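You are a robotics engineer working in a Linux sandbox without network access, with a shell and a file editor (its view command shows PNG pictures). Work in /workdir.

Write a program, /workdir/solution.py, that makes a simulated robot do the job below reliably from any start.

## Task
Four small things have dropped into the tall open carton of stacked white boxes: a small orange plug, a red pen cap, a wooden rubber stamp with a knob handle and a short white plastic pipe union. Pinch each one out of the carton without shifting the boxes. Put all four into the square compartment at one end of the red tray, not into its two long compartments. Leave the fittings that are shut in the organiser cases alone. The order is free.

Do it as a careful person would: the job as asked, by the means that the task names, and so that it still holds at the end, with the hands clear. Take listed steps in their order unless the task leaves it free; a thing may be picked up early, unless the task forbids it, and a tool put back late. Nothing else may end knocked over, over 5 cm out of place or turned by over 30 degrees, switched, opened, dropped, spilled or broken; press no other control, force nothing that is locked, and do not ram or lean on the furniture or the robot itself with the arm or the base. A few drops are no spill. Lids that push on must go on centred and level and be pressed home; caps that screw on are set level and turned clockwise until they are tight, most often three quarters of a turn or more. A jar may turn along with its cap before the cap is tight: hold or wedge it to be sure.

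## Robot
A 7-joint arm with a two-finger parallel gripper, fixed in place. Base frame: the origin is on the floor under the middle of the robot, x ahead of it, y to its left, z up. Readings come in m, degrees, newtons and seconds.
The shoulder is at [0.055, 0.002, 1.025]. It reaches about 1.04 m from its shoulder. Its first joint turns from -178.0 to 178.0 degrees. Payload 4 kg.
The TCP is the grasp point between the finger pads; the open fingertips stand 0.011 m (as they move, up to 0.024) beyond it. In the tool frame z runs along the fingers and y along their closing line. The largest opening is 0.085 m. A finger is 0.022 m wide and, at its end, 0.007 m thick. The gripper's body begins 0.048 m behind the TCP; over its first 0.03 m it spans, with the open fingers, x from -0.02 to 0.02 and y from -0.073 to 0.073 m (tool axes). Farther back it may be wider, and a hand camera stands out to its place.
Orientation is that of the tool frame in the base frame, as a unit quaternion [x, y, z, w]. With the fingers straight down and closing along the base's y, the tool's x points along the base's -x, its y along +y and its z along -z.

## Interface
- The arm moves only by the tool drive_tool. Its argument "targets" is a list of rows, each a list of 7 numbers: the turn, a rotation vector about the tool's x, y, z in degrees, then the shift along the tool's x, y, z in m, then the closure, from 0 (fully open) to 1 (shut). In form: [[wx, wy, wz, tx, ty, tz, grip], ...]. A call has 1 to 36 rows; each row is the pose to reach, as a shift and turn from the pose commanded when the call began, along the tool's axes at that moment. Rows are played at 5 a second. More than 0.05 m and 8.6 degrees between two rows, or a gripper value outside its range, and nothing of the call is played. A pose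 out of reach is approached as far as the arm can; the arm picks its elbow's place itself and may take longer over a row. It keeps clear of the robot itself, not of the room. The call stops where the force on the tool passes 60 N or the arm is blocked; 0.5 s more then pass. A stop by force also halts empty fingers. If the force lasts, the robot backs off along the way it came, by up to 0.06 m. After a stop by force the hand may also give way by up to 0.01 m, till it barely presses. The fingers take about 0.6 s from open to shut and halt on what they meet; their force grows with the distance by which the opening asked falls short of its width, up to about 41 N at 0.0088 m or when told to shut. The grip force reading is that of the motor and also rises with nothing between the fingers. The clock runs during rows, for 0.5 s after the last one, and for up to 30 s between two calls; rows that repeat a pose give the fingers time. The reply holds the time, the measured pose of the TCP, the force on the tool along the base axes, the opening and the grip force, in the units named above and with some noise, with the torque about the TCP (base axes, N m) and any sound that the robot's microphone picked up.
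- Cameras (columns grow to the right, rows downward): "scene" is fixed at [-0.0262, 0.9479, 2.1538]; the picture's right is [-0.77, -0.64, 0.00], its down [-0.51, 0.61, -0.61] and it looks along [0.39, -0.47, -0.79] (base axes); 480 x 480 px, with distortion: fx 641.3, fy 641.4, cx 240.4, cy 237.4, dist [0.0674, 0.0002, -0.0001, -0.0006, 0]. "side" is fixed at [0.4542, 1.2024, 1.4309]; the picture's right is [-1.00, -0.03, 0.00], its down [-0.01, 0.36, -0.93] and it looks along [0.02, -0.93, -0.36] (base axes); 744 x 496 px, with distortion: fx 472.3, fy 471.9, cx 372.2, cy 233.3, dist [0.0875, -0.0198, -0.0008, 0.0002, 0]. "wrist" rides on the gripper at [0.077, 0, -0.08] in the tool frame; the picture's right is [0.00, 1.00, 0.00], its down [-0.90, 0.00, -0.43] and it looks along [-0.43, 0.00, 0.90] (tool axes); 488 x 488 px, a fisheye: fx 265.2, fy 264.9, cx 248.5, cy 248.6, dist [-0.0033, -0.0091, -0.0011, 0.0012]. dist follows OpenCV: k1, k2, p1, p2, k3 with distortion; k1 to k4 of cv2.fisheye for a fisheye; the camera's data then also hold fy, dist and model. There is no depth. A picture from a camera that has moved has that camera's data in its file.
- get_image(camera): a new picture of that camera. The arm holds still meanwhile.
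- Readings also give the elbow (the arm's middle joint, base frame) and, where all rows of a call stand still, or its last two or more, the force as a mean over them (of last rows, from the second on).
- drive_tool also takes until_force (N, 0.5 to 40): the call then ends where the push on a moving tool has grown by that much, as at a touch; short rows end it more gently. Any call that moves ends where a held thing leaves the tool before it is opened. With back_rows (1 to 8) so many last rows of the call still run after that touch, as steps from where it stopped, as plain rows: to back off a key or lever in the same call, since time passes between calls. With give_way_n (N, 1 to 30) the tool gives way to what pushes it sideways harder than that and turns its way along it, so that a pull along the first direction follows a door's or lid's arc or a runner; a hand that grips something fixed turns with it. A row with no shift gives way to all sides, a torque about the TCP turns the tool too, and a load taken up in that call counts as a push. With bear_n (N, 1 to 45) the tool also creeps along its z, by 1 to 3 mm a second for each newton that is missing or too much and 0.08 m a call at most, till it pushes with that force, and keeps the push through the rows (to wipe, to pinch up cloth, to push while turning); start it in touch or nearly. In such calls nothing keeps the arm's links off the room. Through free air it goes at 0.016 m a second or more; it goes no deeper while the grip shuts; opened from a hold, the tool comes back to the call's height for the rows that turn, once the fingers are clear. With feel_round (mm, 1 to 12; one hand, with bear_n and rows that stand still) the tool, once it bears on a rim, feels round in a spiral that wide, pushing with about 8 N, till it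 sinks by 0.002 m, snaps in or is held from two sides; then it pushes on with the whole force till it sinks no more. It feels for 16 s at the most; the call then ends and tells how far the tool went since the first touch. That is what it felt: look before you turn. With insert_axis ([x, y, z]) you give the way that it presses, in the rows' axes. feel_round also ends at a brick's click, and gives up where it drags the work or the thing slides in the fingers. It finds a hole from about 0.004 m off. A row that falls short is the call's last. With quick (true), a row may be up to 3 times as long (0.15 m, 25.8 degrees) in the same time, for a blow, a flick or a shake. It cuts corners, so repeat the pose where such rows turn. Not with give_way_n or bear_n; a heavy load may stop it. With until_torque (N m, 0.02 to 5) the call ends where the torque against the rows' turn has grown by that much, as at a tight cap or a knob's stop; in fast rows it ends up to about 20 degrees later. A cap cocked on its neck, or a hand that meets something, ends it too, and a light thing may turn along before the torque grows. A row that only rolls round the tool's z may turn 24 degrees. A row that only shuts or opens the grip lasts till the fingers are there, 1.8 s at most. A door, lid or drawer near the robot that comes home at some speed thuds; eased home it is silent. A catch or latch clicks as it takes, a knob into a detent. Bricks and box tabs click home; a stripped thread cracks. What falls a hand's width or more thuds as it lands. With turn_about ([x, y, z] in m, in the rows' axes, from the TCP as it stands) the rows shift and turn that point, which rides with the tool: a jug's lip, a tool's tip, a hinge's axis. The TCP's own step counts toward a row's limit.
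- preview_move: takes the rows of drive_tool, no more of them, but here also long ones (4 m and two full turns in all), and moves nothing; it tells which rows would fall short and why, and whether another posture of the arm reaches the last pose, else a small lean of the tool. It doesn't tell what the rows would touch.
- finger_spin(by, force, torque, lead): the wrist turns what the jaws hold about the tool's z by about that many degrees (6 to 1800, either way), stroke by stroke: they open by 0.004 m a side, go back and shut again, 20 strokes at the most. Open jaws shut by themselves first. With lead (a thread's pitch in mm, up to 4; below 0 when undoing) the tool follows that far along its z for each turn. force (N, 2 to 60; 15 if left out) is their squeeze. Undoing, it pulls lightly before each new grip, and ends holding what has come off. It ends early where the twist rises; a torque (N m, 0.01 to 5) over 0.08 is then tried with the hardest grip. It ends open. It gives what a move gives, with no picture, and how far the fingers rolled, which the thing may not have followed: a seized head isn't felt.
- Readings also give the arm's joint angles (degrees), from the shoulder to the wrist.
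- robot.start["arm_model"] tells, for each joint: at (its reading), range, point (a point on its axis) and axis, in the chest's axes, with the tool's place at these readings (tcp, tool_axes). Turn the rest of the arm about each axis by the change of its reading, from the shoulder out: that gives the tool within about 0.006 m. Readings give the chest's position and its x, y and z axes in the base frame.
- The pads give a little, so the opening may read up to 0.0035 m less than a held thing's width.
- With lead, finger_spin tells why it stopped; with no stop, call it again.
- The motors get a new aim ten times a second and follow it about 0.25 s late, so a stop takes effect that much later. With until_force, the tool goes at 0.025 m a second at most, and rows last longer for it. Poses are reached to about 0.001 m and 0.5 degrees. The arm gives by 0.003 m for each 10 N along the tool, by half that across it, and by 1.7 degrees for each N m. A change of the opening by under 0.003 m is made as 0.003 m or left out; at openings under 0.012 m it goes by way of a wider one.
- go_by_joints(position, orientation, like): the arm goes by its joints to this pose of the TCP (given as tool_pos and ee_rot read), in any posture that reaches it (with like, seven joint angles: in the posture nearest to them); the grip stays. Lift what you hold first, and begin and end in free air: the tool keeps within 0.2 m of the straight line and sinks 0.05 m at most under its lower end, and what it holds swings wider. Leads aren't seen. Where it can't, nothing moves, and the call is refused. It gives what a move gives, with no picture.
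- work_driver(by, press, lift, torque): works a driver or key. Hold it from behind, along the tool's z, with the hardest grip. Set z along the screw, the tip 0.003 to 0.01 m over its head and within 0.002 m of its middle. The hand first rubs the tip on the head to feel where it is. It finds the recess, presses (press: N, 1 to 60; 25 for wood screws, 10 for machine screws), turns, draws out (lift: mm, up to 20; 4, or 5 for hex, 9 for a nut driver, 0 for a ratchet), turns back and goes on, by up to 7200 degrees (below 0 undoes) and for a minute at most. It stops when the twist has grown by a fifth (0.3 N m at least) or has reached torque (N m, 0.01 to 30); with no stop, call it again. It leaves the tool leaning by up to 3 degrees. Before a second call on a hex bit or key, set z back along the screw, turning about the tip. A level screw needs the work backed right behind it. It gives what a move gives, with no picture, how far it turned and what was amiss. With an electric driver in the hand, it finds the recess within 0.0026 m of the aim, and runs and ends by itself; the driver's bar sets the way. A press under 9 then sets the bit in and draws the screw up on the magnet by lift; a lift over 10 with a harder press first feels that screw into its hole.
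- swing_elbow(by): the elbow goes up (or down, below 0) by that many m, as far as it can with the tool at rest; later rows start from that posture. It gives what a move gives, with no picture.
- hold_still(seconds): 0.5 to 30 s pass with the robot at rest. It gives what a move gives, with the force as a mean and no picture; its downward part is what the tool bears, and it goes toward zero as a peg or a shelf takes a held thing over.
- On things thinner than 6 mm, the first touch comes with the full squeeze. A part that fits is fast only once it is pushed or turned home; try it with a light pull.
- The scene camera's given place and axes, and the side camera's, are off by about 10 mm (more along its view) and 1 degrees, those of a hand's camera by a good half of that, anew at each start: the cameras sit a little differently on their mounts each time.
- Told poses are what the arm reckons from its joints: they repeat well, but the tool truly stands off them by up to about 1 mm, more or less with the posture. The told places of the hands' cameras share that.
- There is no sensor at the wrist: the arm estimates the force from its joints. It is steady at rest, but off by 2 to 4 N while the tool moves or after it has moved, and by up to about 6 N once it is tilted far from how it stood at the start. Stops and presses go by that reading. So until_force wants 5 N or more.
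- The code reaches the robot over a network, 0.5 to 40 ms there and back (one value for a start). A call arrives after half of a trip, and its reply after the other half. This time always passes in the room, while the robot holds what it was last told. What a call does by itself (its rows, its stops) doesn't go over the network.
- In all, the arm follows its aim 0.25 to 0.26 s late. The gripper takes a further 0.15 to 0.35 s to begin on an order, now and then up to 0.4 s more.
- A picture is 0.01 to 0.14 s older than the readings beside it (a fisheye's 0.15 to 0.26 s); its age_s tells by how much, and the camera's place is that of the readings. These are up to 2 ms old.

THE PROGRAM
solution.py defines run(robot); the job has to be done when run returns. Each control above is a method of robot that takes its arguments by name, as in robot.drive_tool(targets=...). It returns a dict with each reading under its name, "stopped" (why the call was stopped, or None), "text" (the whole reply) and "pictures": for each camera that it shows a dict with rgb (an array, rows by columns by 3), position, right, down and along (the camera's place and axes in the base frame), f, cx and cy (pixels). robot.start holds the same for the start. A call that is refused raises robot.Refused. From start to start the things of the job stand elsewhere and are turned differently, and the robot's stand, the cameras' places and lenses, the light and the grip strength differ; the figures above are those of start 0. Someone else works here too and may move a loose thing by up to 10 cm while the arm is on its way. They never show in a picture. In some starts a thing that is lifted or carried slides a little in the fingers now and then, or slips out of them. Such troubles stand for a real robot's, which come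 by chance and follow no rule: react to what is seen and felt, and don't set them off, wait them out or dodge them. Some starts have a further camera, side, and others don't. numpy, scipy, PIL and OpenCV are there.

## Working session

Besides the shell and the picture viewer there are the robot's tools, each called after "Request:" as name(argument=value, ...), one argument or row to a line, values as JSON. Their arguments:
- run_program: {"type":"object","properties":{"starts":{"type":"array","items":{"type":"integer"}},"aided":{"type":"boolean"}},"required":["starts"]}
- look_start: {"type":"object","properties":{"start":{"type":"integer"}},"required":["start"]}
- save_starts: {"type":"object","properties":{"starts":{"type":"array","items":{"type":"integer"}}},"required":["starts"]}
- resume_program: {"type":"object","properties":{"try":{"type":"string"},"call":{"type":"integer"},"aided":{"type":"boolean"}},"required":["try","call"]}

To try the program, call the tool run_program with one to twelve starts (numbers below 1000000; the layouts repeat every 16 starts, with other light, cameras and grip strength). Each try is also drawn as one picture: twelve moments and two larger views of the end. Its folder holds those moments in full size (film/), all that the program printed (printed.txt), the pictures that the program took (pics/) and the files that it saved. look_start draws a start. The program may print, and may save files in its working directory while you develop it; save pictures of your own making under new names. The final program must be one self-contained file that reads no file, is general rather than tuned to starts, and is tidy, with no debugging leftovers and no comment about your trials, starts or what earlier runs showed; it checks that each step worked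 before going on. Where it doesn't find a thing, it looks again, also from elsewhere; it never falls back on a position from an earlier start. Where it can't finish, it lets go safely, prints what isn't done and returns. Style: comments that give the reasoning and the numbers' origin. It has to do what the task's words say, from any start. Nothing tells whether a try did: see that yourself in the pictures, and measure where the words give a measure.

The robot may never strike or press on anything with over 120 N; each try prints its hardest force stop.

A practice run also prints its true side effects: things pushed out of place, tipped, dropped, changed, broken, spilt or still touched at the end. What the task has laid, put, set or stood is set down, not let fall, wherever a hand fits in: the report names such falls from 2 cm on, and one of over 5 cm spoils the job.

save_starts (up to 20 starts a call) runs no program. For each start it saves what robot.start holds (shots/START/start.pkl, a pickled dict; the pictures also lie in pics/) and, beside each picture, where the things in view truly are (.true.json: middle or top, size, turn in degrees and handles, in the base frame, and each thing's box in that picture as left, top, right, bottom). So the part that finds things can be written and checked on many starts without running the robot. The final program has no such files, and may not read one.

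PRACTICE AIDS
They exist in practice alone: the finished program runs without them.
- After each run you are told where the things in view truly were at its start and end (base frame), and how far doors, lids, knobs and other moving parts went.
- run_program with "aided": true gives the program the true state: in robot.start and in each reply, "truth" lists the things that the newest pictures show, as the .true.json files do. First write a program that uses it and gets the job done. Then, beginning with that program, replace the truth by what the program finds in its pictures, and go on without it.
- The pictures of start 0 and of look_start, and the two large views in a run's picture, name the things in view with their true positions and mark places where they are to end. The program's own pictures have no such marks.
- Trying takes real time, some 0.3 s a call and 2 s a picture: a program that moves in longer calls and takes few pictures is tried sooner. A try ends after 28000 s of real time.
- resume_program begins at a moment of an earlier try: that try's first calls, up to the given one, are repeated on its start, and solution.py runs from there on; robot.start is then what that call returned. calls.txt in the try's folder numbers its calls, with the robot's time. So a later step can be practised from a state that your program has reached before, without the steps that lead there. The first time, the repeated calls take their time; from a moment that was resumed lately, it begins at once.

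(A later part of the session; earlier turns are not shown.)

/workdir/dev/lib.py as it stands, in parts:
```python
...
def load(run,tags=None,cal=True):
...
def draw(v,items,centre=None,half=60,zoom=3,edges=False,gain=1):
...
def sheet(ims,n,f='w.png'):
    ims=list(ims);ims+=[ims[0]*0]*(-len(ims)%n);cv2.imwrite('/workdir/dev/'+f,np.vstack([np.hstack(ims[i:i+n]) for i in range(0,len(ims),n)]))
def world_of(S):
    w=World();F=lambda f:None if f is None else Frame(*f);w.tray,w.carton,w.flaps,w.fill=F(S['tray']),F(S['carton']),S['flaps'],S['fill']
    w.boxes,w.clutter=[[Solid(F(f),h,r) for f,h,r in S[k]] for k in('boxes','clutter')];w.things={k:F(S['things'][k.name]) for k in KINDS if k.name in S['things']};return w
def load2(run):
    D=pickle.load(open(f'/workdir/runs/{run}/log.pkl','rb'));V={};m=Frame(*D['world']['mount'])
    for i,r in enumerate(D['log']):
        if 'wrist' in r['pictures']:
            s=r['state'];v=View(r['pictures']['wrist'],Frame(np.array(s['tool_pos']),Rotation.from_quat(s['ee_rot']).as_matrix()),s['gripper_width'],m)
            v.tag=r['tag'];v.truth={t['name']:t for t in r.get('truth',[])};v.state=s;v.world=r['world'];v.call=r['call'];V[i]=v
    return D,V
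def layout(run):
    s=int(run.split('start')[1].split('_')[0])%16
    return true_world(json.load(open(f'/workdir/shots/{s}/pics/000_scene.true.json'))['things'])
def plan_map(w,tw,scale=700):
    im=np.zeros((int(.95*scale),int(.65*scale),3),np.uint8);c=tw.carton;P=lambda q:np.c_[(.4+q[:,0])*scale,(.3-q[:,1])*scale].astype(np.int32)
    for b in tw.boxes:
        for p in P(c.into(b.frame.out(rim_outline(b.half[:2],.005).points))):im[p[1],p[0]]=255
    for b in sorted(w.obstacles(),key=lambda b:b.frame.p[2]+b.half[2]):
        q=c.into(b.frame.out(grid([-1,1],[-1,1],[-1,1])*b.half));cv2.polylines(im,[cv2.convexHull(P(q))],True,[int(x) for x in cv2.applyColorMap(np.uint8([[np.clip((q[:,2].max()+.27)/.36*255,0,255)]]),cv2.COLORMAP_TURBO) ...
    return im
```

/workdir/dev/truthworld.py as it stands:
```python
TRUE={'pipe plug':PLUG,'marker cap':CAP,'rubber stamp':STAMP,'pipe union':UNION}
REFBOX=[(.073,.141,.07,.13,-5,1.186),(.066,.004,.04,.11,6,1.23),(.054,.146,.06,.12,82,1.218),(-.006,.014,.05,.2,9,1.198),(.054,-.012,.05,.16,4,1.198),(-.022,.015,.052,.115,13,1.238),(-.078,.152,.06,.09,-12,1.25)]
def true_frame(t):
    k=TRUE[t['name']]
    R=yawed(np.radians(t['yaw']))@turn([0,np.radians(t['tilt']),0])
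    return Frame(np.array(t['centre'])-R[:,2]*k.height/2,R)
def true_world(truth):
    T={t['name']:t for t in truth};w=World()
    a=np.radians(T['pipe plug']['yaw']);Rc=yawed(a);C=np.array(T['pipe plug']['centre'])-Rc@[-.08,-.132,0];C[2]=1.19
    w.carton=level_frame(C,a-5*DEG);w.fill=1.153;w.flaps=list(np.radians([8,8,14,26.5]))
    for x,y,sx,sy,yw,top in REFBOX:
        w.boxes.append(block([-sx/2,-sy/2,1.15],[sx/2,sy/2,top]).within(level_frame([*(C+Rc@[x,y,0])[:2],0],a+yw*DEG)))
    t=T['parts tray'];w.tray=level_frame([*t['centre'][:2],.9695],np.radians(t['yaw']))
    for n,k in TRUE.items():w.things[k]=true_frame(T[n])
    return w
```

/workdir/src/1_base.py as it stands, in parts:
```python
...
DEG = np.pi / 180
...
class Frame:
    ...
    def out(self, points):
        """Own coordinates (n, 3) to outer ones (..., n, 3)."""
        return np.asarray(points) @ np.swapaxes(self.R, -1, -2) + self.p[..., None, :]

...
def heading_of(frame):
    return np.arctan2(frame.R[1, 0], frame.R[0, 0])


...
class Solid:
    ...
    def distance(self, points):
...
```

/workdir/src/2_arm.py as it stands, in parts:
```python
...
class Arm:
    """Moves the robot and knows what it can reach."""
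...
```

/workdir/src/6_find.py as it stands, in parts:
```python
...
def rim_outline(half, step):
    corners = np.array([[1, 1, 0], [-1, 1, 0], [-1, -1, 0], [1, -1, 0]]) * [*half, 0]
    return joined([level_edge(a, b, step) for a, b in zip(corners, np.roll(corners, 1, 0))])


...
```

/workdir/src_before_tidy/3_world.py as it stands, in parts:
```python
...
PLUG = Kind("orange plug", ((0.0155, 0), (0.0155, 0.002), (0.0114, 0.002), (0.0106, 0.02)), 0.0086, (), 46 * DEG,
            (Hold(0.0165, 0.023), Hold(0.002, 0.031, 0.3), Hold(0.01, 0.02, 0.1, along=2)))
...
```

Request:
run_program(
  starts=[48,33,35,37,38,39,40],
)

```text
start 48: the program ran to its end; ended at 290 s after 144 calls; force stops 0; side effects: none; picture: runs/010_start48/film.png
truly, at the start (base frame, m): pipe plug middle [0.601, 0.389, 1.163], turned -135.0 degrees; parts tray middle [0.419, 0.523, 0.926], turned 55.0 degrees; rubber stamp middle [0.477, 0.279, 1.192], turned -45.0 degrees; marker cap middle [0.506, 0.342, 1.174], turned -135.0 degrees; pipe union middle [0.676, 0.355, 1.193], turned 95.0 degrees; right tall carton flap middle [0.526, 0.145, 1.117], turned to 262.0 degrees (shut 0.0, open 190.0); diode box middle [0.594, 0.189, 1.212], turned -129.0 degrees; relay box middle [0.591, 0.209, 1.176], turned -131.0 degrees; hose kit box middle [0.521, 0.278, 1.108], turned -140.0 degrees; hose kit box middle [0.655, 0.117, 1.11], turned -140.0 degrees; breaker box middle [0.686, 0.088, 1.171], turned -140.0 degrees; lamp box middle [0.703, 0.098, 1.202], turned -53.0 degrees; level sender box middle [0.652, 0.234, 1.177], turned -126.0 degrees; tall carton middle [0.638, 0.239, 1.035], turned -135.0 degrees; solenoid box middle [0.664, 0.244, 1.218], turned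 -122.0 degrees; front tall carton flap middle [0.475, 0.43, 1.117], turned to 243.5 degrees (shut 0.0, open 190.0)
truly, at the end (base frame, m): pipe plug middle [0.475, 0.642, 0.896], turned -83.0 degrees; parts tray middle [0.419, 0.523, 0.926], turned 55.0 degrees; rubber stamp middle [0.445, 0.614, 0.925], turned -36.0 degrees; marker cap middle [0.487, 0.615, 0.907], turned -109.0 degrees; pipe union middle [0.52, 0.634, 0.926], turned 121.0 degrees; front tall carton flap middle [0.475, 0.43, 1.117], turned to 243.6 degrees (shut 0.0, open 190.0); right taped organiser latch middle [0.617, 0.784, 0.969], turned to -0.0 degrees (shut 0.0, open 75.0); right flat organiser latch middle [0.587, 0.784, 0.892], turned to -0.0 degrees (shut 0.0, open 75.0); hose kit box middle [0.621, 0.361, 1.108], turned -140.0 degrees; hose kit box middle [0.52, 0.278, 1.108], turned -140.0 degrees; hose barb middle [0.708, 0.697, 0.926], turned -116.0 degrees; drain plug middle [0.738, 0.654, 0.926], turned -118.0 degrees; hex nut middle [0.716, 0.636, 0.87], turned -133.0 degrees; hose barb middle [0.755, 0.573, 0.874], turned -125.0 degrees
truly, parts that move: right tall carton flap turns from 0 (shut) to 190 (open) degrees: 262 at the start, 262 to 262 on the way, 262 at the end; front tall carton flap turns from 0 (shut) to 190 (open) degrees: 243.5 at the start, 243.5 to 243.6 on the way, 243.6 at the end; left tall carton flap turns from 0 (shut) to 190 (open) degrees: 256 at the start, 256 to 256.1 on the way, 256.1 at the end; back tall carton flap turns from 0 (shut) to 190 (open) degrees: 262 at the start, 262 to 262 on the way, 262 at the end; right taped organiser latch turns from 0 (shut) to 75 (open) degrees: -0 at the start, -0 to -0 on the way, -0 at the end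; right grey organiser latch turns from 0 (shut) to 75 (open) degrees: -0 at the start, -0 to -0 on the way, -0 at the end; right flat organiser latch turns from 0 (shut) to 75 (open) degrees: -0 at the start, -0 to -0 on the way, -0 at the end; right scuffed organiser latch turns from 0 (shut) to 75 (open) degrees: -0 at the start, -0 to -0 on the way, -0 at the end
All four things are in the square compartment.

start 33: the program ran to its end; ended at 300 s after 147 calls; force stops 0; side effects: none; picture: runs/010_start33/film.png
truly, at the start (base frame, m): pipe plug middle [0.672, 0.318, 1.163], turned -135.0 degrees; parts tray middle [0.453, 0.552, 0.926], turned -135.0 degrees; rubber stamp middle [0.548, 0.209, 1.192], turned -45.0 degrees; marker cap middle [0.577, 0.271, 1.174], turned -135.0 degrees; pipe union middle [0.75, 0.267, 1.193], turned 146.0 degrees; right tall carton flap middle [0.596, 0.075, 1.117], turned to 262.0 degrees (shut 0.0, open 190.0); hose kit box middle [0.591, 0.207, 1.108], turned -140.0 degrees; relay box middle [0.662, 0.138, 1.176], turned -131.0 degrees; diode box middle [0.664, 0.118, 1.212], turned -129.0 degrees; hose kit box middle [0.726, 0.046, 1.11], turned -140.0 degrees; breaker box middle [0.757, 0.017, 1.171], turned -140.0 degrees; level sender box middle [0.723, 0.164, 1.177], turned -126.0 degrees; tall carton middle [0.709, 0.168, 1.035], turned -135.0 degrees; front tall carton flap middle [0.545, 0.359, 1.117], turned to 243.5 degrees (shut 0.0, open 190.0); lamp box middle [0.774, 0.028, 1.202], turned -53.0 degrees; solenoid box middle [0.735, 0.173, 1.218], turned -122.0 degrees
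truly, at the end (base frame, m): pipe plug middle [0.33, 0.458, 0.896], turned 89.0 degrees; parts tray middle [0.453, 0.552, 0.926], turned -135.0 degrees; rubber stamp middle [0.401, 0.447, 0.925], turned -135.0 degrees; marker cap middle [0.391, 0.488, 0.907], turned -120.0 degrees; pipe union middle [0.346, 0.494, 0.926], turned -102.0 degrees; front tall carton flap middle [0.545, 0.359, 1.117], turned to 243.6 degrees (shut 0.0, open 190.0); right taped organiser latch middle [0.688, 0.714, 0.969], turned to -0.0 degrees (shut 0.0, open 75.0); right flat organiser latch middle [0.658, 0.713, 0.892], turned to -0.0 degrees (shut 0.0, open 75.0); hose kit box middle [0.591, 0.207, 1.108], turned -140.0 degrees; hose kit box middle [0.691, 0.291, 1.108], turned -140.0 degrees
truly, parts that move: right tall carton flap turns from 0 (shut) to 190 (open) degrees: 262 at the start, 262 to 262 on the way, 262 at the end; front tall carton flap turns from 0 (shut) to 190 (open) degrees: 243.5 at the start, 243.5 to 243.6 on the way, 243.6 at the end; left tall carton flap turns from 0 (shut) to 190 (open) degrees: 256 at the start, 256 to 256.1 on the way, 256.1 at the end; back tall carton flap turns from 0 (shut) to 190 (open) degrees: 262 at the start, 262 to 262 on the way, 262 at the end; right flat organiser latch turns from 0 (shut) to 75 (open) degrees: -0 at the start, -0 to -0 on the way, -0 at the end; right taped organiser latch turns from 0 (shut) to 75 (open) degrees: -0 at the start, -0 to -0 on the way, -0 at the end
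All four things are in the square compartment.

start 35: the program ran to its end; ended at 294 s after 144 calls; force stops 0; side effects: none; picture: runs/010_start35/film.png
truly, at the start (base frame, m): pipe plug middle [0.672, 0.318, 1.163], turned -135.0 degrees; parts tray middle [0.453, 0.552, 0.926], turned -135.0 degrees; rubber stamp middle [0.548, 0.209, 1.192], turned -45.0 degrees; marker cap middle [0.577, 0.271, 1.174], turned -135.0 degrees; pipe union middle [0.798, 0.218, 1.196], turned -37.0 degrees; right tall carton flap middle [0.596, 0.075, 1.117], turned to 262.0 degrees (shut 0.0, open 190.0); diode box middle [0.664, 0.118, 1.212], turned -129.0 degrees; relay box middle [0.662, 0.138, 1.176], turned -131.0 degrees; hose kit box middle [0.726, 0.046, 1.11], turned -140.0 degrees; hose kit box middle [0.591, 0.207, 1.108], turned -140.0 degrees; breaker box middle [0.757, 0.017, 1.171], turned -140.0 degrees; lamp box middle [0.774, 0.028, 1.202], turned -53.0 degrees; level sender box middle [0.723, 0.164, 1.177], turned -126.0 degrees; tall carton middle [0.709, 0.168, 1.035], turned -135.0 degrees; solenoid box middle [0.735, 0.173, 1.218], turned -122.0 degrees; hose kit box middle [0.826, 0.129, 1.11], turned -140.0 degrees
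truly, at the end (base frame, m): pipe plug middle [0.382, 0.488, 0.896], turned -101.0 degrees; parts tray middle [0.453, 0.552, 0.926], turned -135.0 degrees; rubber stamp middle [0.335, 0.469, 0.925], turned -25.0 degrees; marker cap middle [0.343, 0.501, 0.907], turned -49.0 degrees; pipe union middle [0.392, 0.446, 0.926], turned -76.0 degrees; front tall carton flap middle [0.545, 0.359, 1.117], turned to 243.6 degrees (shut 0.0, open 190.0); hose kit box middle [0.591, 0.207, 1.108], turned -140.0 degrees; right taped organiser latch middle [0.688, 0.714, 0.969], turned to -0.0 degrees (shut 0.0, open 75.0)
truly, parts that move: right tall carton flap turns from 0 (shut) to 190 (open) degrees: 262 at the start, 262 to 262 on the way, 262 at the end; front tall carton flap turns from 0 (shut) to 190 (open) degrees: 243.5 at the start, 243.5 to 243.6 on the way, 243.6 at the end; left tall carton flap turns from 0 (shut) to 190 (open) degrees: 256 at the start, 256 to 256.1 on the way, 256.1 at the end; back tall carton flap turns from 0 (shut) to 190 (open) degrees: 262 at the start, 262 to 262 on the way, 262 at the end; right taped organiser latch turns from 0 (shut) to 75 (open) degrees: -0 at the start, -0 to -0 on the way, -0 at the end; right flat organiser latch turns from 0 (shut) to 75 (open) degrees: -0 at the start, -0 to -0 on the way, -0 at the end
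All four things are in the square compartment.

start 37: the program ran to its end; ended at 378 s after 199 calls; force stops 0; side effects: none; picture: runs/010_start37/film.png
truly, at the start (base frame, m): pipe plug middle [0.566, 0.283, 1.163], turned -45.0 degrees; parts tray middle [0.332, 0.064, 0.926], turned -45.0 degrees; rubber stamp middle [0.675, 0.159, 1.192], turned 45.0 degrees; marker cap middle [0.613, 0.188, 1.174], turned -45.0 degrees; pipe union middle [0.627, 0.389, 1.193], turned 70.0 degrees; front tall carton flap middle [0.525, 0.156, 1.117], turned to 243.5 degrees (shut 0.0, open 190.0); hose kit box middle [0.677, 0.202, 1.108], turned -50.0 degrees; hose kit box middle [0.593, 0.302, 1.108], turned -50.0 degrees; right tall carton flap middle [0.809, 0.207, 1.117], turned to 262.0 degrees (shut 0.0, open 190.0); relay box middle [0.745, 0.273, 1.176], turned -41.0 degrees
truly, at the end (base frame, m): pipe plug middle [0.393, -0.007, 0.899], turned -165.0 degrees; parts tray middle [0.332, 0.064, 0.926], turned -45.0 degrees; rubber stamp middle [0.433, 0.009, 0.925], turned 111.0 degrees; marker cap middle [0.37, -0.039, 0.894], turned -49.0 degrees; pipe union middle [0.421, -0.048, 0.926], turned -26.0 degrees; front tall carton flap middle [0.525, 0.157, 1.117], turned to 243.6 degrees (shut 0.0, open 190.0); hose kit box middle [0.677, 0.202, 1.108], turned -50.0 degrees; hose kit box middle [0.593, 0.302, 1.108], turned -50.0 degrees; relay box middle [0.745, 0.273, 1.176], turned -41.0 degrees; right tall carton flap middle [0.809, 0.207, 1.117], turned to 262.0 degrees (shut 0.0, open 190.0); diode box middle [0.766, 0.275, 1.212], turned -39.0 degrees; level sender box middle [0.72, 0.334, 1.177], turned -36.0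 degrees; tall carton middle [0.716, 0.32, 1.035], turned -45.0 degrees; solenoid box middle [0.71, 0.346, 1.218], turned -32.0 degrees; left tall carton flap middle [0.616, 0.438, 1.114], turned to 256.0 degrees (shut 0.0, open 190.0); right taped organiser latch middle [0.17, 0.299, 0.969], turned to -0.0 degrees (shut 0.0, open 75.0)
truly, parts that move: front tall carton flap turns from 0 (shut) to 190 (open) degrees: 243.5 at the start, 243.5 to 243.6 on the way, 243.6 at the end; right tall carton flap turns from 0 (shut) to 190 (open) degrees: 262 at the start, 262 to 262 on the way, 262 at the end; right grey organiser latch turns from 0 (shut) to 75 (open) degrees: -0 at the start, -0 to -0 on the way, -0 at the end; left tall carton flap turns from 0 (shut) to 190 (open) degrees: 256 at the start, 256 to 256 on the way, 256 at the end; right scuffed organiser latch turns from 0 (shut) to 75 (open) degrees: -0 at the start, -0 to -0 on the way, -0 at the end; right taped organiser latch turns from 0 (shut) to 75 (open) degrees: -0 at the start, -0 to -0 on the way, -0 at the end; right flat organiser latch turns from 0 (shut) to 75 (open) degrees: -0 at the start, -0 to -0 on the way, -0 at the end; right slim organiser latch turns from 0 (shut) to 75 (open) degrees: -0 at the start, -0 to -0 on the way, -0 at the end
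the orange plug slipped; looking again
no clear grasp for the orange plug; looking again
the red pen cap slipped; looking again
All four things are in the square compartment.

start 38: the program ran to its end; ended at 359 s after 184 calls; force stops 0; side effects: none; picture: runs/010_start38/film.png
truly, at the start (base frame, m): pipe plug middle [0.636, 0.354, 1.163], turned -135.0 degrees; parts tray middle [0.424, 0.525, 0.926], turned -118.0 degrees; rubber stamp middle [0.491, 0.28, 1.192], turned 116.0 degrees; marker cap middle [0.542, 0.307, 1.174], turned -135.0 degrees; pipe union middle [0.736, 0.292, 1.193], turned 8.0 degrees; right tall carton flap middle [0.561, 0.11, 1.117], turned to 262.0 degrees (shut 0.0, open 190.0); hose kit box middle [0.556, 0.243, 1.108], turned -140.0 degrees; diode box middle [0.629, 0.154, 1.212], turned -129.0 degrees; relay box middle [0.626, 0.174, 1.176], turned -131.0 degrees; hose kit box middle [0.691, 0.081, 1.11], turned -140.0 degrees; breaker box middle [0.721, 0.052, 1.171], turned -140.0 degrees; level sender box middle [0.688, 0.199, 1.177], turned -126.0 degrees; lamp box middle [0.739, 0.063, 1.202], turned -53.0 degrees; tall carton middle [0.673, 0.204, 1.035], turned -135.0 degrees; solenoid box middle [0.699, 0.209, 1.218], turned -122.0 degrees; front tall carton flap middle [0.51, 0.394, 1.117], turned to 243.5 degrees (shut 0.0, open 190.0)
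truly, at the end (base frame, m): pipe plug middle [0.662, 0.289, 1.163], turned -129.0 degrees; parts tray middle [0.424, 0.525, 0.926], turned -118.0 degrees; rubber stamp middle [0.334, 0.43, 0.925], turned -129.0 degrees; marker cap middle [0.384, 0.448, 0.907], turned -103.0 degrees; pipe union middle [0.397, 0.408, 0.926], turned -61.0 degrees; front tall carton flap middle [0.51, 0.394, 1.117], turned to 243.6 degrees (shut 0.0, open 190.0); hose kit box middle [0.656, 0.326, 1.108], turned -140.0 degrees; hose kit box middle [0.556, 0.242, 1.108], turned -140.0 degrees; relay box middle [0.626, 0.174, 1.176], turned -131.0 degrees; level sender box middle [0.688, 0.199, 1.177], turned -126.0 degrees; right taped organiser latch middle [0.653, 0.749, 0.969], turned to -0.0 degrees (shut 0.0, open 75.0); tall carton middle [0.673, 0.204, 1.035], turned -135.0 degrees; solenoid box middle [0.699, 0.209, 1.218], turned -122.0 degrees; diode box middle [0.629, 0.154, 1.212], turned -129.0 degrees; right tall carton flap middle [0.561, 0.11, 1.117], turned to 262.0 degrees (shut 0.0, open 190.0); left tall carton flap middle [0.792, 0.303, 1.114], turned to 256.0 degrees (shut 0.0, open 190.0)
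truly, parts that move: right tall carton flap turns from 0 (shut) to 190 (open) degrees: 262 at the start, 262 to 262 on the way, 262 at the end; front tall carton flap turns from 0 (shut) to 190 (open) degrees: 243.5 at the start, 243.5 to 243.6 on the way, 243.6 at the end; back tall carton flap turns from 0 (shut) to 190 (open) degrees: 262 at the start, 262 to 262 on the way, 262 at the end; left tall carton flap turns from 0 (shut) to 190 (open) degrees: 256 at the start, 256 to 256 on the way, 256 at the end; right taped organiser latch turns from 0 (shut) to 75 (open) degrees: -0 at the start, -0 to -0 on the way, -0 at the end; right flat organiser latch turns from 0 (shut) to 75 (open) degrees: -0 at the start, -0 to -0 on the way, -0 at the end
no clear grasp for the orange plug; looking again
no clear grasp for the orange plug; looking again
no clear grasp for the orange plug; looking again
no clear grasp for the orange plug; looking again
no clear grasp for the orange plug; looking again
no clear grasp for the orange plug; looking again
Not in the square compartment: orange plug

start 39: the program ran to its end; ended at 294 s after 151 calls; force stops 0; side effects: none; picture: runs/010_start39/film.png
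truly, at the start (base frame, m): pipe plug middle [0.566, 0.354, 1.163], turned -45.0 degrees; parts tray middle [0.332, 0.134, 0.926], turned -45.0 degrees; rubber stamp middle [0.675, 0.23, 1.192], turned 45.0 degrees; marker cap middle [0.613, 0.259, 1.174], turned -45.0 degrees; pipe union middle [0.629, 0.46, 1.193], turned 122.0 degrees; front tall carton flap middle [0.525, 0.227, 1.117], turned to 243.5 degrees (shut 0.0, open 190.0); hose kit box middle [0.677, 0.273, 1.108], turned -50.0 degrees
truly, at the end (base frame, m): pipe plug middle [0.446, 0.024, 0.896], turned -119.0 degrees; parts tray middle [0.332, 0.134, 0.926], turned -45.0 degrees; rubber stamp middle [0.408, 0.022, 0.925], turned -73.0 degrees; marker cap middle [0.393, 0.07, 0.907], turned 68.0 degrees; pipe union middle [0.436, 0.079, 0.926], turned 126.0 degrees; front tall carton flap middle [0.525, 0.227, 1.117], turned to 243.6 degrees (shut 0.0, open 190.0); hose kit box middle [0.677, 0.273, 1.108], turned -50.0 degrees; hose kit box middle [0.593, 0.373, 1.108], turned -50.0 degrees; right tall carton flap middle [0.809, 0.278, 1.117], turned to 262.0 degrees (shut 0.0, open 190.0); relay box middle [0.745, 0.343, 1.176], turned -41.0 degrees; diode box middle [0.766, 0.346, 1.212], turned -39.0 degrees; level sender box middle [0.72, 0.405, 1.177], turned -36.0 degrees; tall carton middle [0.716, 0.39, 1.035], turned -45.0 degrees; solenoid box middle [0.71, 0.416, 1.218], turned -32.0 degrees
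truly, parts that move: front tall carton flap turns from 0 (shut) to 190 (open) degrees: 243.5 at the start, 243.5 to 243.6 on the way, 243.6 at the end; right grey organiser latch turns from 0 (shut) to 75 (open) degrees: -0 at the start, -0 to -0 on the way, -0 at the end; right taped organiser latch turns from 0 (shut) to 75 (open) degrees: -0 at the start, -0 to -0 on the way, -0 at the end; left tall carton flap turns from 0 (shut) to 190 (open) degrees: 256 at the start, 256 to 256 on the way, 256 at the end; right tall carton flap turns from 0 (shut) to 190 (open) degrees: 262 at the start, 262 to 262 on the way, 262 at the end; right scuffed organiser latch turns from 0 (shut) to 75 (open) degrees: -0 at the start, -0 to -0 on the way, -0 at the end; right flat organiser latch turns from 0 (shut) to 75 (open) degrees: -0 at the start, -0 to -0 on the way, -0 at the end
All four things are in the square compartment.

start 40: the program ran to its end; ended at 307 s after 148 calls; force stops 0; side effects: none; picture: runs/010_start40/film.png
truly, at the start (base frame, m): pipe plug middle [0.601, 0.318, 1.163], turned -135.0 degrees; parts tray middle [0.378, 0.503, 0.926], turned -149.0 degrees; rubber stamp middle [0.477, 0.209, 1.192], turned -45.0 degrees; marker cap middle [0.506, 0.271, 1.174], turned -135.0 degrees; pipe union middle [0.696, 0.267, 1.193], turned -20.0 degrees; right tall carton flap middle [0.526, 0.075, 1.117], turned to 262.0 degrees (shut 0.0, open 190.0); hose kit box middle [0.521, 0.207, 1.108], turned -140.0 degrees; relay box middle [0.591, 0.138, 1.176], turned -131.0 degrees; diode box middle [0.594, 0.118, 1.212], turned -129.0 degrees; hose kit box middle [0.655, 0.046, 1.11], turned -140.0 degrees; breaker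 box middle [0.686, 0.017, 1.171], turned -140.0 degrees; level sender box middle [0.652, 0.164, 1.177], turned -126.0 degrees; tall carton middle [0.638, 0.168, 1.035], turned -135.0 degrees; lamp box middle [0.703, 0.028, 1.202], turned -53.0 degrees; solenoid box middle [0.664, 0.173, 1.218], turned -122.0 degrees; front tall carton flap middle [0.475, 0.359, 1.117], turned to 243.5 degrees (shut 0.0, open 190.0)
truly, at the end (base frame, m): pipe plug middle [0.249, 0.424, 0.896], turned -138.0 degrees; parts tray middle [0.378, 0.503, 0.926], turned -149.0 degrees; rubber stamp middle [0.287, 0.405, 0.925], turned 41.0 degrees; marker cap middle [0.3, 0.454, 0.907], turned -131.0 degrees; pipe union middle [0.255, 0.467, 0.926], turned 64.0 degrees; front tall carton flap middle [0.475, 0.359, 1.117], turned to 243.6 degrees (shut 0.0, open 190.0); hose kit box middle [0.521, 0.207, 1.108], turned -140.0 degrees; right taped organiser latch middle [0.617, 0.714, 0.969], turned to -0.0 degrees (shut 0.0, open 75.0); hose kit box middle [0.622, 0.29, 1.108], turned -140.0 degrees; right flat organiser latch middle [0.587, 0.713, 0.892], turned to -0.0 degrees (shut 0.0, open 75.0)
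truly, parts that move: right tall carton flap turns from 0 (shut) to 190 (open) degrees: 262 at the start, 262 to 262 on the way, 262 at the end; front tall carton flap turns from 0 (shut) to 190 (open) degrees: 243.5 at the start, 243.5 to 243.6 on the way, 243.6 at the end; back tall carton flap turns from 0 (shut) to 190 (open) degrees: 262 at the start, 262 to 262 on the way, 262 at the end; left tall carton flap turns from 0 (shut) to 190 (open) degrees: 256 at the start, 256 to 256 on the way, 256 at the end; right flat organiser latch turns from 0 (shut) to 75 (open) degrees: -0 at the start, -0 to -0 on the way, -0 at the end; right taped organiser latch turns from 0 (shut) to 75 (open) degrees: -0 at the start, -0 to -0 on the way, -0 at the end
All four things are in the square compartment.
```

```bash
cd /workdir; cat dev/lg.sh; cat dev/lib.py; grep -n -E "pick|##|find_boxes|settle orange|find_thing orange" runs/010_start38/log.txt | cut -c1-170 | head -60
```

```text
#!/bin/sh
# compact log: lg.sh RUN FROM TO
awk -v a=$2 -v b=$3 '/^[0-9]/{n=$1} n>=a&&n<=b' /workdir/runs/$1/log.txt | grep -v -E 'settle.* fit (-|0\.[01]|0\.2[0-4])|tour go|picture [0-9]+ .*tour' | sed -E 's/drive_tool //; s/ +/ /g; s/; the commanded.*//; s/ [0-9.]+s$//' | cut -c1-${4:-170}
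import sys,pickle,json,time,glob,os
os.environ['OMP_NUM_THREADS']=os.environ['OPENBLAS_NUM_THREADS']='1'
for _f in sorted(glob.glob('/workdir/src/[1-9]*.py'))+['/workdir/dev/truthworld.py']: exec(compile(open(_f).read(),_f,'exec'))
np.set_printoptions(precision=4,suppress=True,linewidth=200)
ID=Frame(np.zeros(3),np.eye(3))
def load(run,tags=None,cal=True):
    D=pickle.load(open(f'/workdir/runs/{run}/log.pkl','rb'));V=[]
    for r in D['log']:
        if 'wrist' in r['pictures'] and (tags is None or r['tag'].split()[0] in tags):
            s=r['state'];v=View(r['pictures']['wrist'],Frame(np.array(s['tool_pos']),Rotation.from_quat(s['ee_rot']).as_matrix()),s['gripper_width'],ID)
            v.tag=r['tag'];v.truth={t['name']:t for t in r.get('truth',[])};v.state=s;V.append(v)
    if cal:
        f=f'/workdir/dev/cache/{run}.npy'
        if not os.path.exists(f):
            m,_=calibrate([v for v in V if v.tag.split()[0] in('sweep','carton','tray','hover','over','left','end','lifted','survey')]);np.save(f,np.c_[m.p,m.R])
        a=np.load(f);D['mount']=Frame(a[:,0],a[:,1:])
        for v in V:v.remount(D['mount'])
    return D,V
def draw(v,items,centre=None,half=60,zoom=3,edges=False,gain=1):
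    im=np.clip(v.rgb[...,::-1]*float(gain),0,255).astype(np.uint8);c=np.array([244,244]) if centre is None else v.project(centre)
    o=np.clip(c-half,0,488-2*half).astype(int);im=cv2.resize(im[o[1]:o[1]+2*half,o[0]:o[0]+2*half],None,fx=zoom,fy=zoom,interpolation=cv2.INTER_CUBIC)
    P=lambda u:((u-o+.5)*zoom-.5).round().astype(int)
    if edges:
        for u in P(v.edges[0]):
            if 0<=u[0]<im.shape[1] and 0<=u[1]<im.shape[0]: im[u[1],u[0]]=(255,255,0)
    for pts,col in items:
        for u in P(v.project(pts)):cv2.circle(im,(int(u[0]),int(u[1])),1,col,-1)
    return im
def sheet(ims,n,f='w.png'):
    ims=list(ims);ims+=[ims[0]*0]*(-len(ims)%n);cv2.imwrite('/workdir/dev/'+f,np.vstack([np.hstack(ims[i:i+n]) for i in range(0,len(ims),n)]))
def world_of(S):
    w=World();F=lambda f:None if f is None else Frame(*f);w.tray,w.carton,w.flaps,w.fill=F(S['tray']),F(S['carton']),S['flaps'],S['fill']
    w.boxes,w.clutter=[[Solid(F(f),h,r) for f,h,r in S[k]] for k in('boxes','clutter')];w.things={k:F(S['things'][k.name]) for k in KINDS if k.name in S['things']};return w
def load2(run):
    D=pickle.load(open(f'/workdir/runs/{run}/log.pkl','rb'));V={};m=Frame(*D['world']['mount'])
    for i,r in enumerate(D['log']):
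        if 'wrist' in r['pictures']:
            s=r['state'];v=View(r['pictures']['wrist'],Frame(np.array(s['tool_pos']),Rotation.from_quat(s['ee_rot']).as_matrix()),s['gripper_width'],m)
            v.tag=r['tag'];v.truth={t['name']:t for t in r.get('truth',[])};v.state=s;v.world=r['world'];v.call=r['call'];V[i]=v
    return D,V
def layout(run):
    s=int(run.split('start')[1].split('_')[0])%16
    return true_world(json.load(open(f'/workdir/shots/{s}/pics/000_scene.true.json'))['things'])
def plan_map(w,tw,scale=700):
    im=np.zeros((int(.95*scale),int(.65*scale),3),np.uint8);c=tw.carton;P=lambda q:np.c_[(.4+q[:,0])*scale,(.3-q[:,1])*scale].astype(np.int32)
    for b in tw.boxes:
        for p in P(c.into(b.frame.out(rim_outline(b.half[:2],.005).points))):im[p[1],p[0]]=255
    for b in sorted(w.obstacles(),key=lambda b:b.frame.p[2]+b.half[2]):
        q=c.into(b.frame.out(grid([-1,1],[-1,1],[-1,1])*b.half));cv2.polylines(im,[cv2.convexHull(P(q))],True,[int(x) for x in cv2.applyColorMap(np.uint8([[np.clip((q[:,2].max()+.27)/.36*255,0,255)]]),cv2.COLORMAP_TURBO)[0,0]],1)
    return im
74:      settle orange plug 12v [0.6383 0.3547 1.1621] up 1.00 moved 1.6 fit 0.62 0.4s
75:      find_thing orange plug 0.62 1.6s
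82:      find_boxes 31 1.8s
84:      pick orange plug lean 25 twist 0 room 9.0 w 0.023 span 0.023 away [0.     0.     0.0537] 13.9s
88:      settle orange plug 1v [0.638  0.3547 1.1621] up 1.00 moved 0.4 fit 0.53 0.1s
92:      settle orange plug 1v [0.6323 0.3661 1.1621] up 1.00 moved 12.8 fit 0.00 0.1s
93:      settle orange plug 1v [0.6631 0.2897 1.1632] up 1.00 moved 1.5 fit 0.58 0.0s
94:      find_thing orange plug 0.58 0.1s
97:## no clear grasp for the orange plug; looking again
108:      settle orange plug 4v [0.663  0.2899 1.1632] up 1.00 moved 0.2 fit 0.54 0.6s
112:## no clear grasp for the orange plug; looking again
122:      settle orange plug 4v [0.663  0.2898 1.1632] up 1.00 moved 0.1 fit 0.53 0.5s
126:## no clear grasp for the orange plug; looking again
128:      pick red pen cap lean 13 twist 0 room 9.0 w 0.018 span 0.018 away [0.     0.     0.0419] 1.8s
132:      settle orange plug 1v [0.6627 0.2902 1.1632] up 1.00 moved 0.4 fit 0.54 0.1s
137:      settle orange plug 1v [0.6627 0.2903 1.1632] up 1.00 moved 0.6 fit 0.50 0.1s
156:      pick rubber stamp lean 13 twist 0 room 9.0 w 0.028 span 0.028 away [0.     0.     0.0465] 0.7s
161:      settle orange plug 1v [0.6632 0.2901 1.1632] up 1.00 moved 0.4 fit 0.55 0.1s
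166:      settle orange plug 1v [0.6627 0.2902 1.1632] up 1.00 moved 0.4 fit 0.52 0.1s
200:      pick pipe union lean 37 twist 10 room 9.0 w 0.038 span 0.038 away [0.     0.     0.0465] 0.3s
205:      settle orange plug 1v [0.6635 0.2899 1.1632] up 1.00 moved 0.5 fit 0.62 0.1s
209:      settle orange plug 1v [0.6634 0.2897 1.1632] up 1.00 moved 0.5 fit 0.58 0.1s
240:      settle orange plug 4v [0.6629 0.2896 1.1632] up 1.00 moved 0.2 fit 0.53 0.5s
241:## no clear grasp for the orange plug; looking again
251:      settle orange plug 4v [0.6632 0.2899 1.1632] up 1.00 moved 0.4 fit 0.55 0.5s
252:## no clear grasp for the orange plug; looking again
262:      settle orange plug 4v [0.663  0.2898 1.1632] up 1.00 moved 0.2 fit 0.56 0.5s
263:## no clear grasp for the orange plug; looking again
276:## Not in the square compartment: orange plug
```

View /workdir/runs/010_start38/film.png

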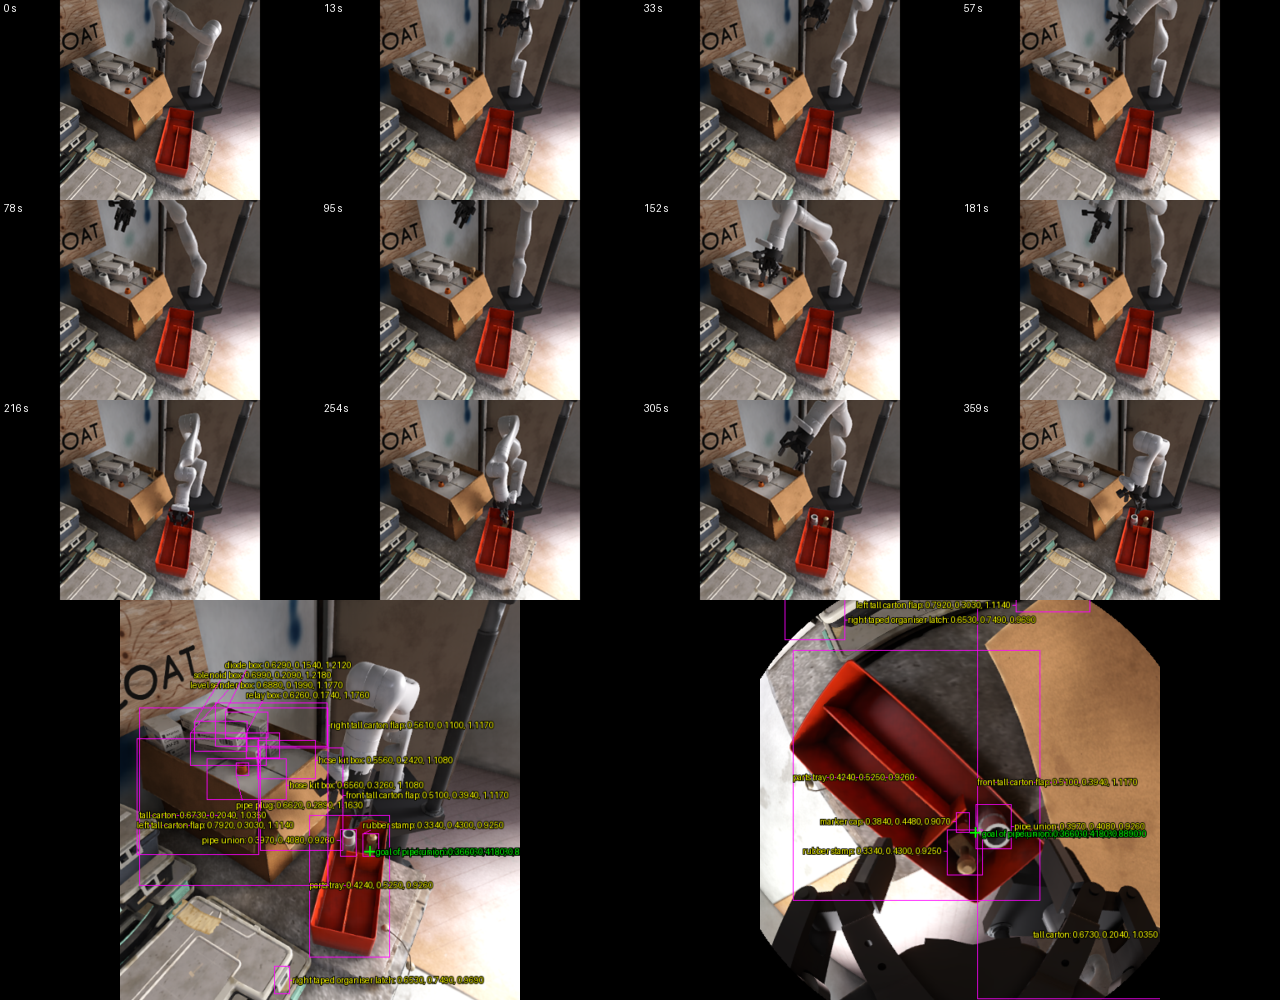

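```bash
cd /workdir/dev; cat truthworld.py; cat > a38.py <<'E'
from lib import *
D,V=load2('010_start38')
w=world_of(D['world']);tw=layout('010_start38')
k=[i for i,v in V.items() if 'look_round' in v.tag][:4];print(k)
ims=[]
for i in k[:3]:
    v=V[i];items=[]
    for b in w.boxes:
        items.append((b.frame.out(rim_outline(b.half[:2],.003).points+[0,0,b.half[2]]),(0,255,0)))
    ims.append(draw(v,items,w.things[PLUG].p,110,2))
m=plan_map(w,tw,680);m=cv2.resize(m[:440,:440],(440,440));ims.append(m)
sheet(ims,2)
p=w.things[PLUG].p
for b in w.boxes:
    d=b.distance(p[None]+[0,0,.01])[0]
    if d<.06:print('model',round(d,4),b.frame.p-p,b.half,'top',b.frame.p[2]+b.half[2])
for b in tw.boxes:
    d=b.distance(p[None]+[0,0,.01])[0]
    if d<.1:print('true',round(d,4),b.frame.p-p,b.half,'top',b.frame.p[2]+b.half[2])
E
python a38.py
```

```text
TRUE={'pipe plug':PLUG,'marker cap':CAP,'rubber stamp':STAMP,'pipe union':UNION}
REFBOX=[(.073,.141,.07,.13,-5,1.186),(.066,.004,.04,.11,6,1.23),(.054,.146,.06,.12,82,1.218),(-.006,.014,.05,.2,9,1.198),(.054,-.012,.05,.16,4,1.198),(-.022,.015,.052,.115,13,1.238),(-.078,.152,.06,.09,-12,1.25)]
def true_frame(t):
    k=TRUE[t['name']]
    R=yawed(np.radians(t['yaw']))@turn([0,np.radians(t['tilt']),0])
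    return Frame(np.array(t['centre'])-R[:,2]*k.height/2,R)
def true_world(truth):
    T={t['name']:t for t in truth};w=World()
    a=np.radians(T['pipe plug']['yaw']);Rc=yawed(a);C=np.array(T['pipe plug']['centre'])-Rc@[-.08,-.132,0];C[2]=1.19
    w.carton=level_frame(C,a-5*DEG);w.fill=1.153;w.flaps=list(np.radians([8,8,14,26.5]))
    for x,y,sx,sy,yw,top in REFBOX:
        w.boxes.append(block([-sx/2,-sy/2,1.15],[sx/2,sy/2,top]).within(level_frame([*(C+Rc@[x,y,0])[:2],0],a+yw*DEG)))
    t=T['parts tray'];w.tray=level_frame([*t['centre'][:2],.9695],np.radians(t['yaw']))
    for n,k in TRUE.items():w.things[k]=true_frame(T[n])
    return w
[26, 27, 28, 29]
model 0.0262 [ 0.0377 -0.0797  0.0421] [0.0269 0.0581 0.0421] top 1.2374556694462955
model 0.0291 [ 0.0343 -0.08    0.0234] [0.0255 0.0553 0.0234] top 1.1999556694462958
model 0.0419 [-0.0123 -0.0505  0.0376] [0.0103 0.0011 0.0376] top 1.2284556694462956
model 0.0534 [-0.0164 -0.0582  0.0346] [0.007  0.001  0.0346] top 1.2224556694462958
model 0.0309 [-0.0384 -0.0389  0.0226] [0.0231 0.0192 0.0226] top 1.1984556694462958
true 0.0349 [ 0.024  -0.0914  0.0208] [0.025 0.1   0.024] top 1.1979999999999997
true 0.0863 [-0.0369 -0.1154  0.0208] [0.025 0.08  0.024] top 1.198
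true 0.0283 [ 0.036  -0.0808  0.0408] [0.026  0.0575 0.044 ] top 1.238
```

View /workdir/dev/w.png

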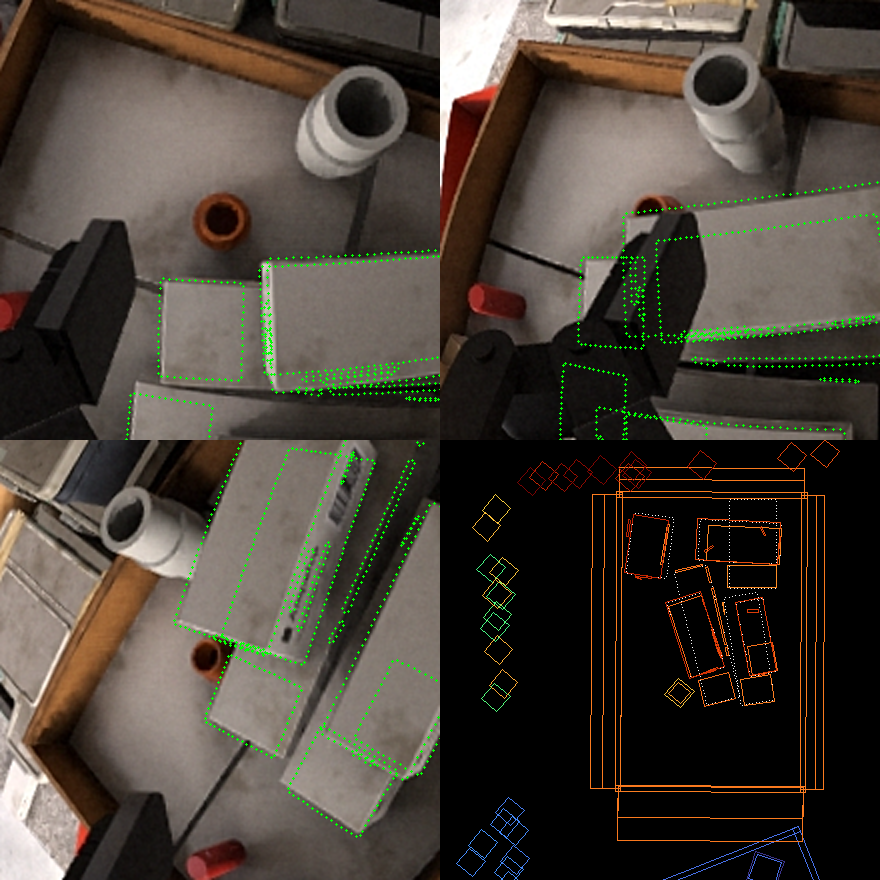

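```bash
cd /workdir/dev; cat lying.py; cat plantest.py | head -40; python - <<'E'
from lib import *
S=pickle.load(open('/workdir/shots/0/start.pkl','rb'))
print(S['arm_model']['range'])
class R: start=S
a=Arm(R);print(a.upper_arm,a.forearm,a.wrist_to_tcp)
for s in range(16):
    w=layout(f'start{s}');print(s,w.carton.p[:2].round(3),round(heading_of(w.carton)/DEG),[ (np.linalg.norm(f.p[:2]-a.shoulder[:2])).round(2).item() for f in w.things.values()])
E
```

```text
from cases import *
import collections
res=collections.defaultdict(list);ims={};t0=time.time();worst=0
for s,k,place,ri,pl in cases(int(sys.argv[1]),int(sys.argv[2]),list(map(int,sys.argv[4:])),places=sys.argv[3].split(',')):
    w=pl.world;arm=pl.arm
    if s not in ims:w0=layout(f'start{s}');ims[s]=plan_map(w0,w0)
    t=time.time();r=''
    try:
        r='G';g,_=pl.pick(k,[]);hand=hand_points(g.opening);hover=pl.way_out(g.tool,g.away)[-1]
        r='W';top=arm.polar(arm.azimuth(w.tray.p),.5,1.3,25*DEG);pl.route(top,hover,hand,w.obstacles()+w.floors())
        r='O';del w.things[k];body=np.vstack([hand_points(round(g.load.width,3)),g.load.body]);up=pl.lift(g.tool,body,g.away)[-1]
        over=pl.way_out(pl.set_down(g.load,[]).tool,.137*UP)[-1];pl.route(up,over,body,w.obstacles()+w.floors());r=f'{float(g.room)*1000:.0f}'
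    except Trouble as e:r='R' if 'no room' in str(e) else r
    res[k.name,place].append(r);worst=max(worst,time.time()-t)
for k in res:print(k,*res[k])
print(time.time()-t0,worst)
import sys,pickle,json,time,glob,os
os.environ['OMP_NUM_THREADS']=os.environ['OPENBLAS_NUM_THREADS']='1'
for f in ['../src/1_base.py','../src/2_arm.py','../src/3_world.py','../src/4_plan.py','truthworld.py']: exec(compile(open(f).read(),f,'exec'))
np.set_printoptions(precision=3,suppress=True,linewidth=200)
class R:pass
order=[KINDS[int(c)] for c in sys.argv[1]]
for s in map(int,sys.argv[2:]):
    r=R();r.start=pickle.load(open(f'../shots/{s}/start.pkl','rb'));arm=Arm(r)
    w=true_world([t for f in glob.glob(f'../shots/{s}/pics/*.true.json') for t in json.load(open(f))['things']]);pl=Planner(arm,w)
    out=f'{s:2d}';t=time.time()
    for n,k in enumerate(order):
        try:
            g,res=pl.pick(k,order[n+1:]);load=g.load;p=pl.set_down(load,res)
            w.things[k]=p.tool@load.held;L=lambda m:'%d/%d/%.1f'%(round(np.linalg.norm(arm.lean_and_twist(m.tool)[0])/DEG),round(wrap(arm.lean_and_twist(m.tool)[1]-arm.azimuth(m.tool.p))/DEG),float(m.room)*1000)
            out+=f' | {k.name[-4:]} {L(g):>11} {L(p):>12} {w.in_square(k):d}'
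        except Trouble as e:out+=f' | {e}'
    print(out,'%.0fs'%(time.time()-t),flush=True)
[[-175.0, 175.0], [-126.0, 126.0], [-175.0, 175.0], [2.0, 145.0], [-175.0, 175.0], [-117.0, 117.0], [-175.0, 175.0]]
0.42086181817789087 0.31442003752941705 0.30960027454768174
0 [0.638 0.239] -140 [0.67, 0.56, 0.5, 0.71]
1 [0.709 0.168] -140 [0.69, 0.58, 0.53, 0.74]
2 [ 0.57  -0.282] 175 [0.61, 0.5, 0.45, 0.69]
3 [0.709 0.168] -140 [0.69, 0.58, 0.53, 0.77]
4 [0.673 0.274] -140 [0.72, 0.61, 0.56, 0.77]
5 [0.716 0.32 ] -50 [0.58, 0.58, 0.64, 0.69]
6 [0.673 0.204] -140 [0.68, 0.57, 0.51, 0.74]
7 [0.716 0.391] -50 [0.62, 0.61, 0.66, 0.73]
8 [0.638 0.168] -140 [0.63, 0.52, 0.47, 0.69]
9 [ 0.204 -0.603] 130 [0.64, 0.53, 0.47, 0.73]
10 [0.673 0.204] -140 [0.68, 0.57, 0.51, 0.73]
11 [0.709 0.168] -140 [0.69, 0.58, 0.54, 0.74]
12 [ 0.62  -0.332] 175 [0.67, 0.57, 0.51, 0.73]
13 [0.673 0.204] -140 [0.68, 0.57, 0.51, 0.73]
14 [0.638 0.168] -140 [0.63, 0.52, 0.47, 0.69]
15 [0.673 0.274] -140 [0.72, 0.61, 0.55, 0.76]
```

```bash
cd /workdir; grep -l "moved" runs/*/log.txt | wc -l; ls runs/010_start38 runs/010_start38/film; grep -h -E "find_thing" runs/009_start31/log.txt
```

```text
39
runs/010_start38:
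calls.txt
film
film.png
log.pkl
log.txt
pics
printed.txt
solution.py

runs/010_start38/film:
00_0s.png
01_13s.png
02_33s.png
03_57s.png
04_78s.png
05_95s.png
06_152s.png
07_181s.png
08_216s.png
09_254s.png
10_305s.png
11_359s.png
      find_thing orange plug 0.56 1.1s
      find_thing red pen cap 0.61 1.1s
      find_thing rubber stamp 0.50 15.1s
      find_thing pipe union 0.45 8.4s
      find_thing pipe union 0.39 0.7s
```

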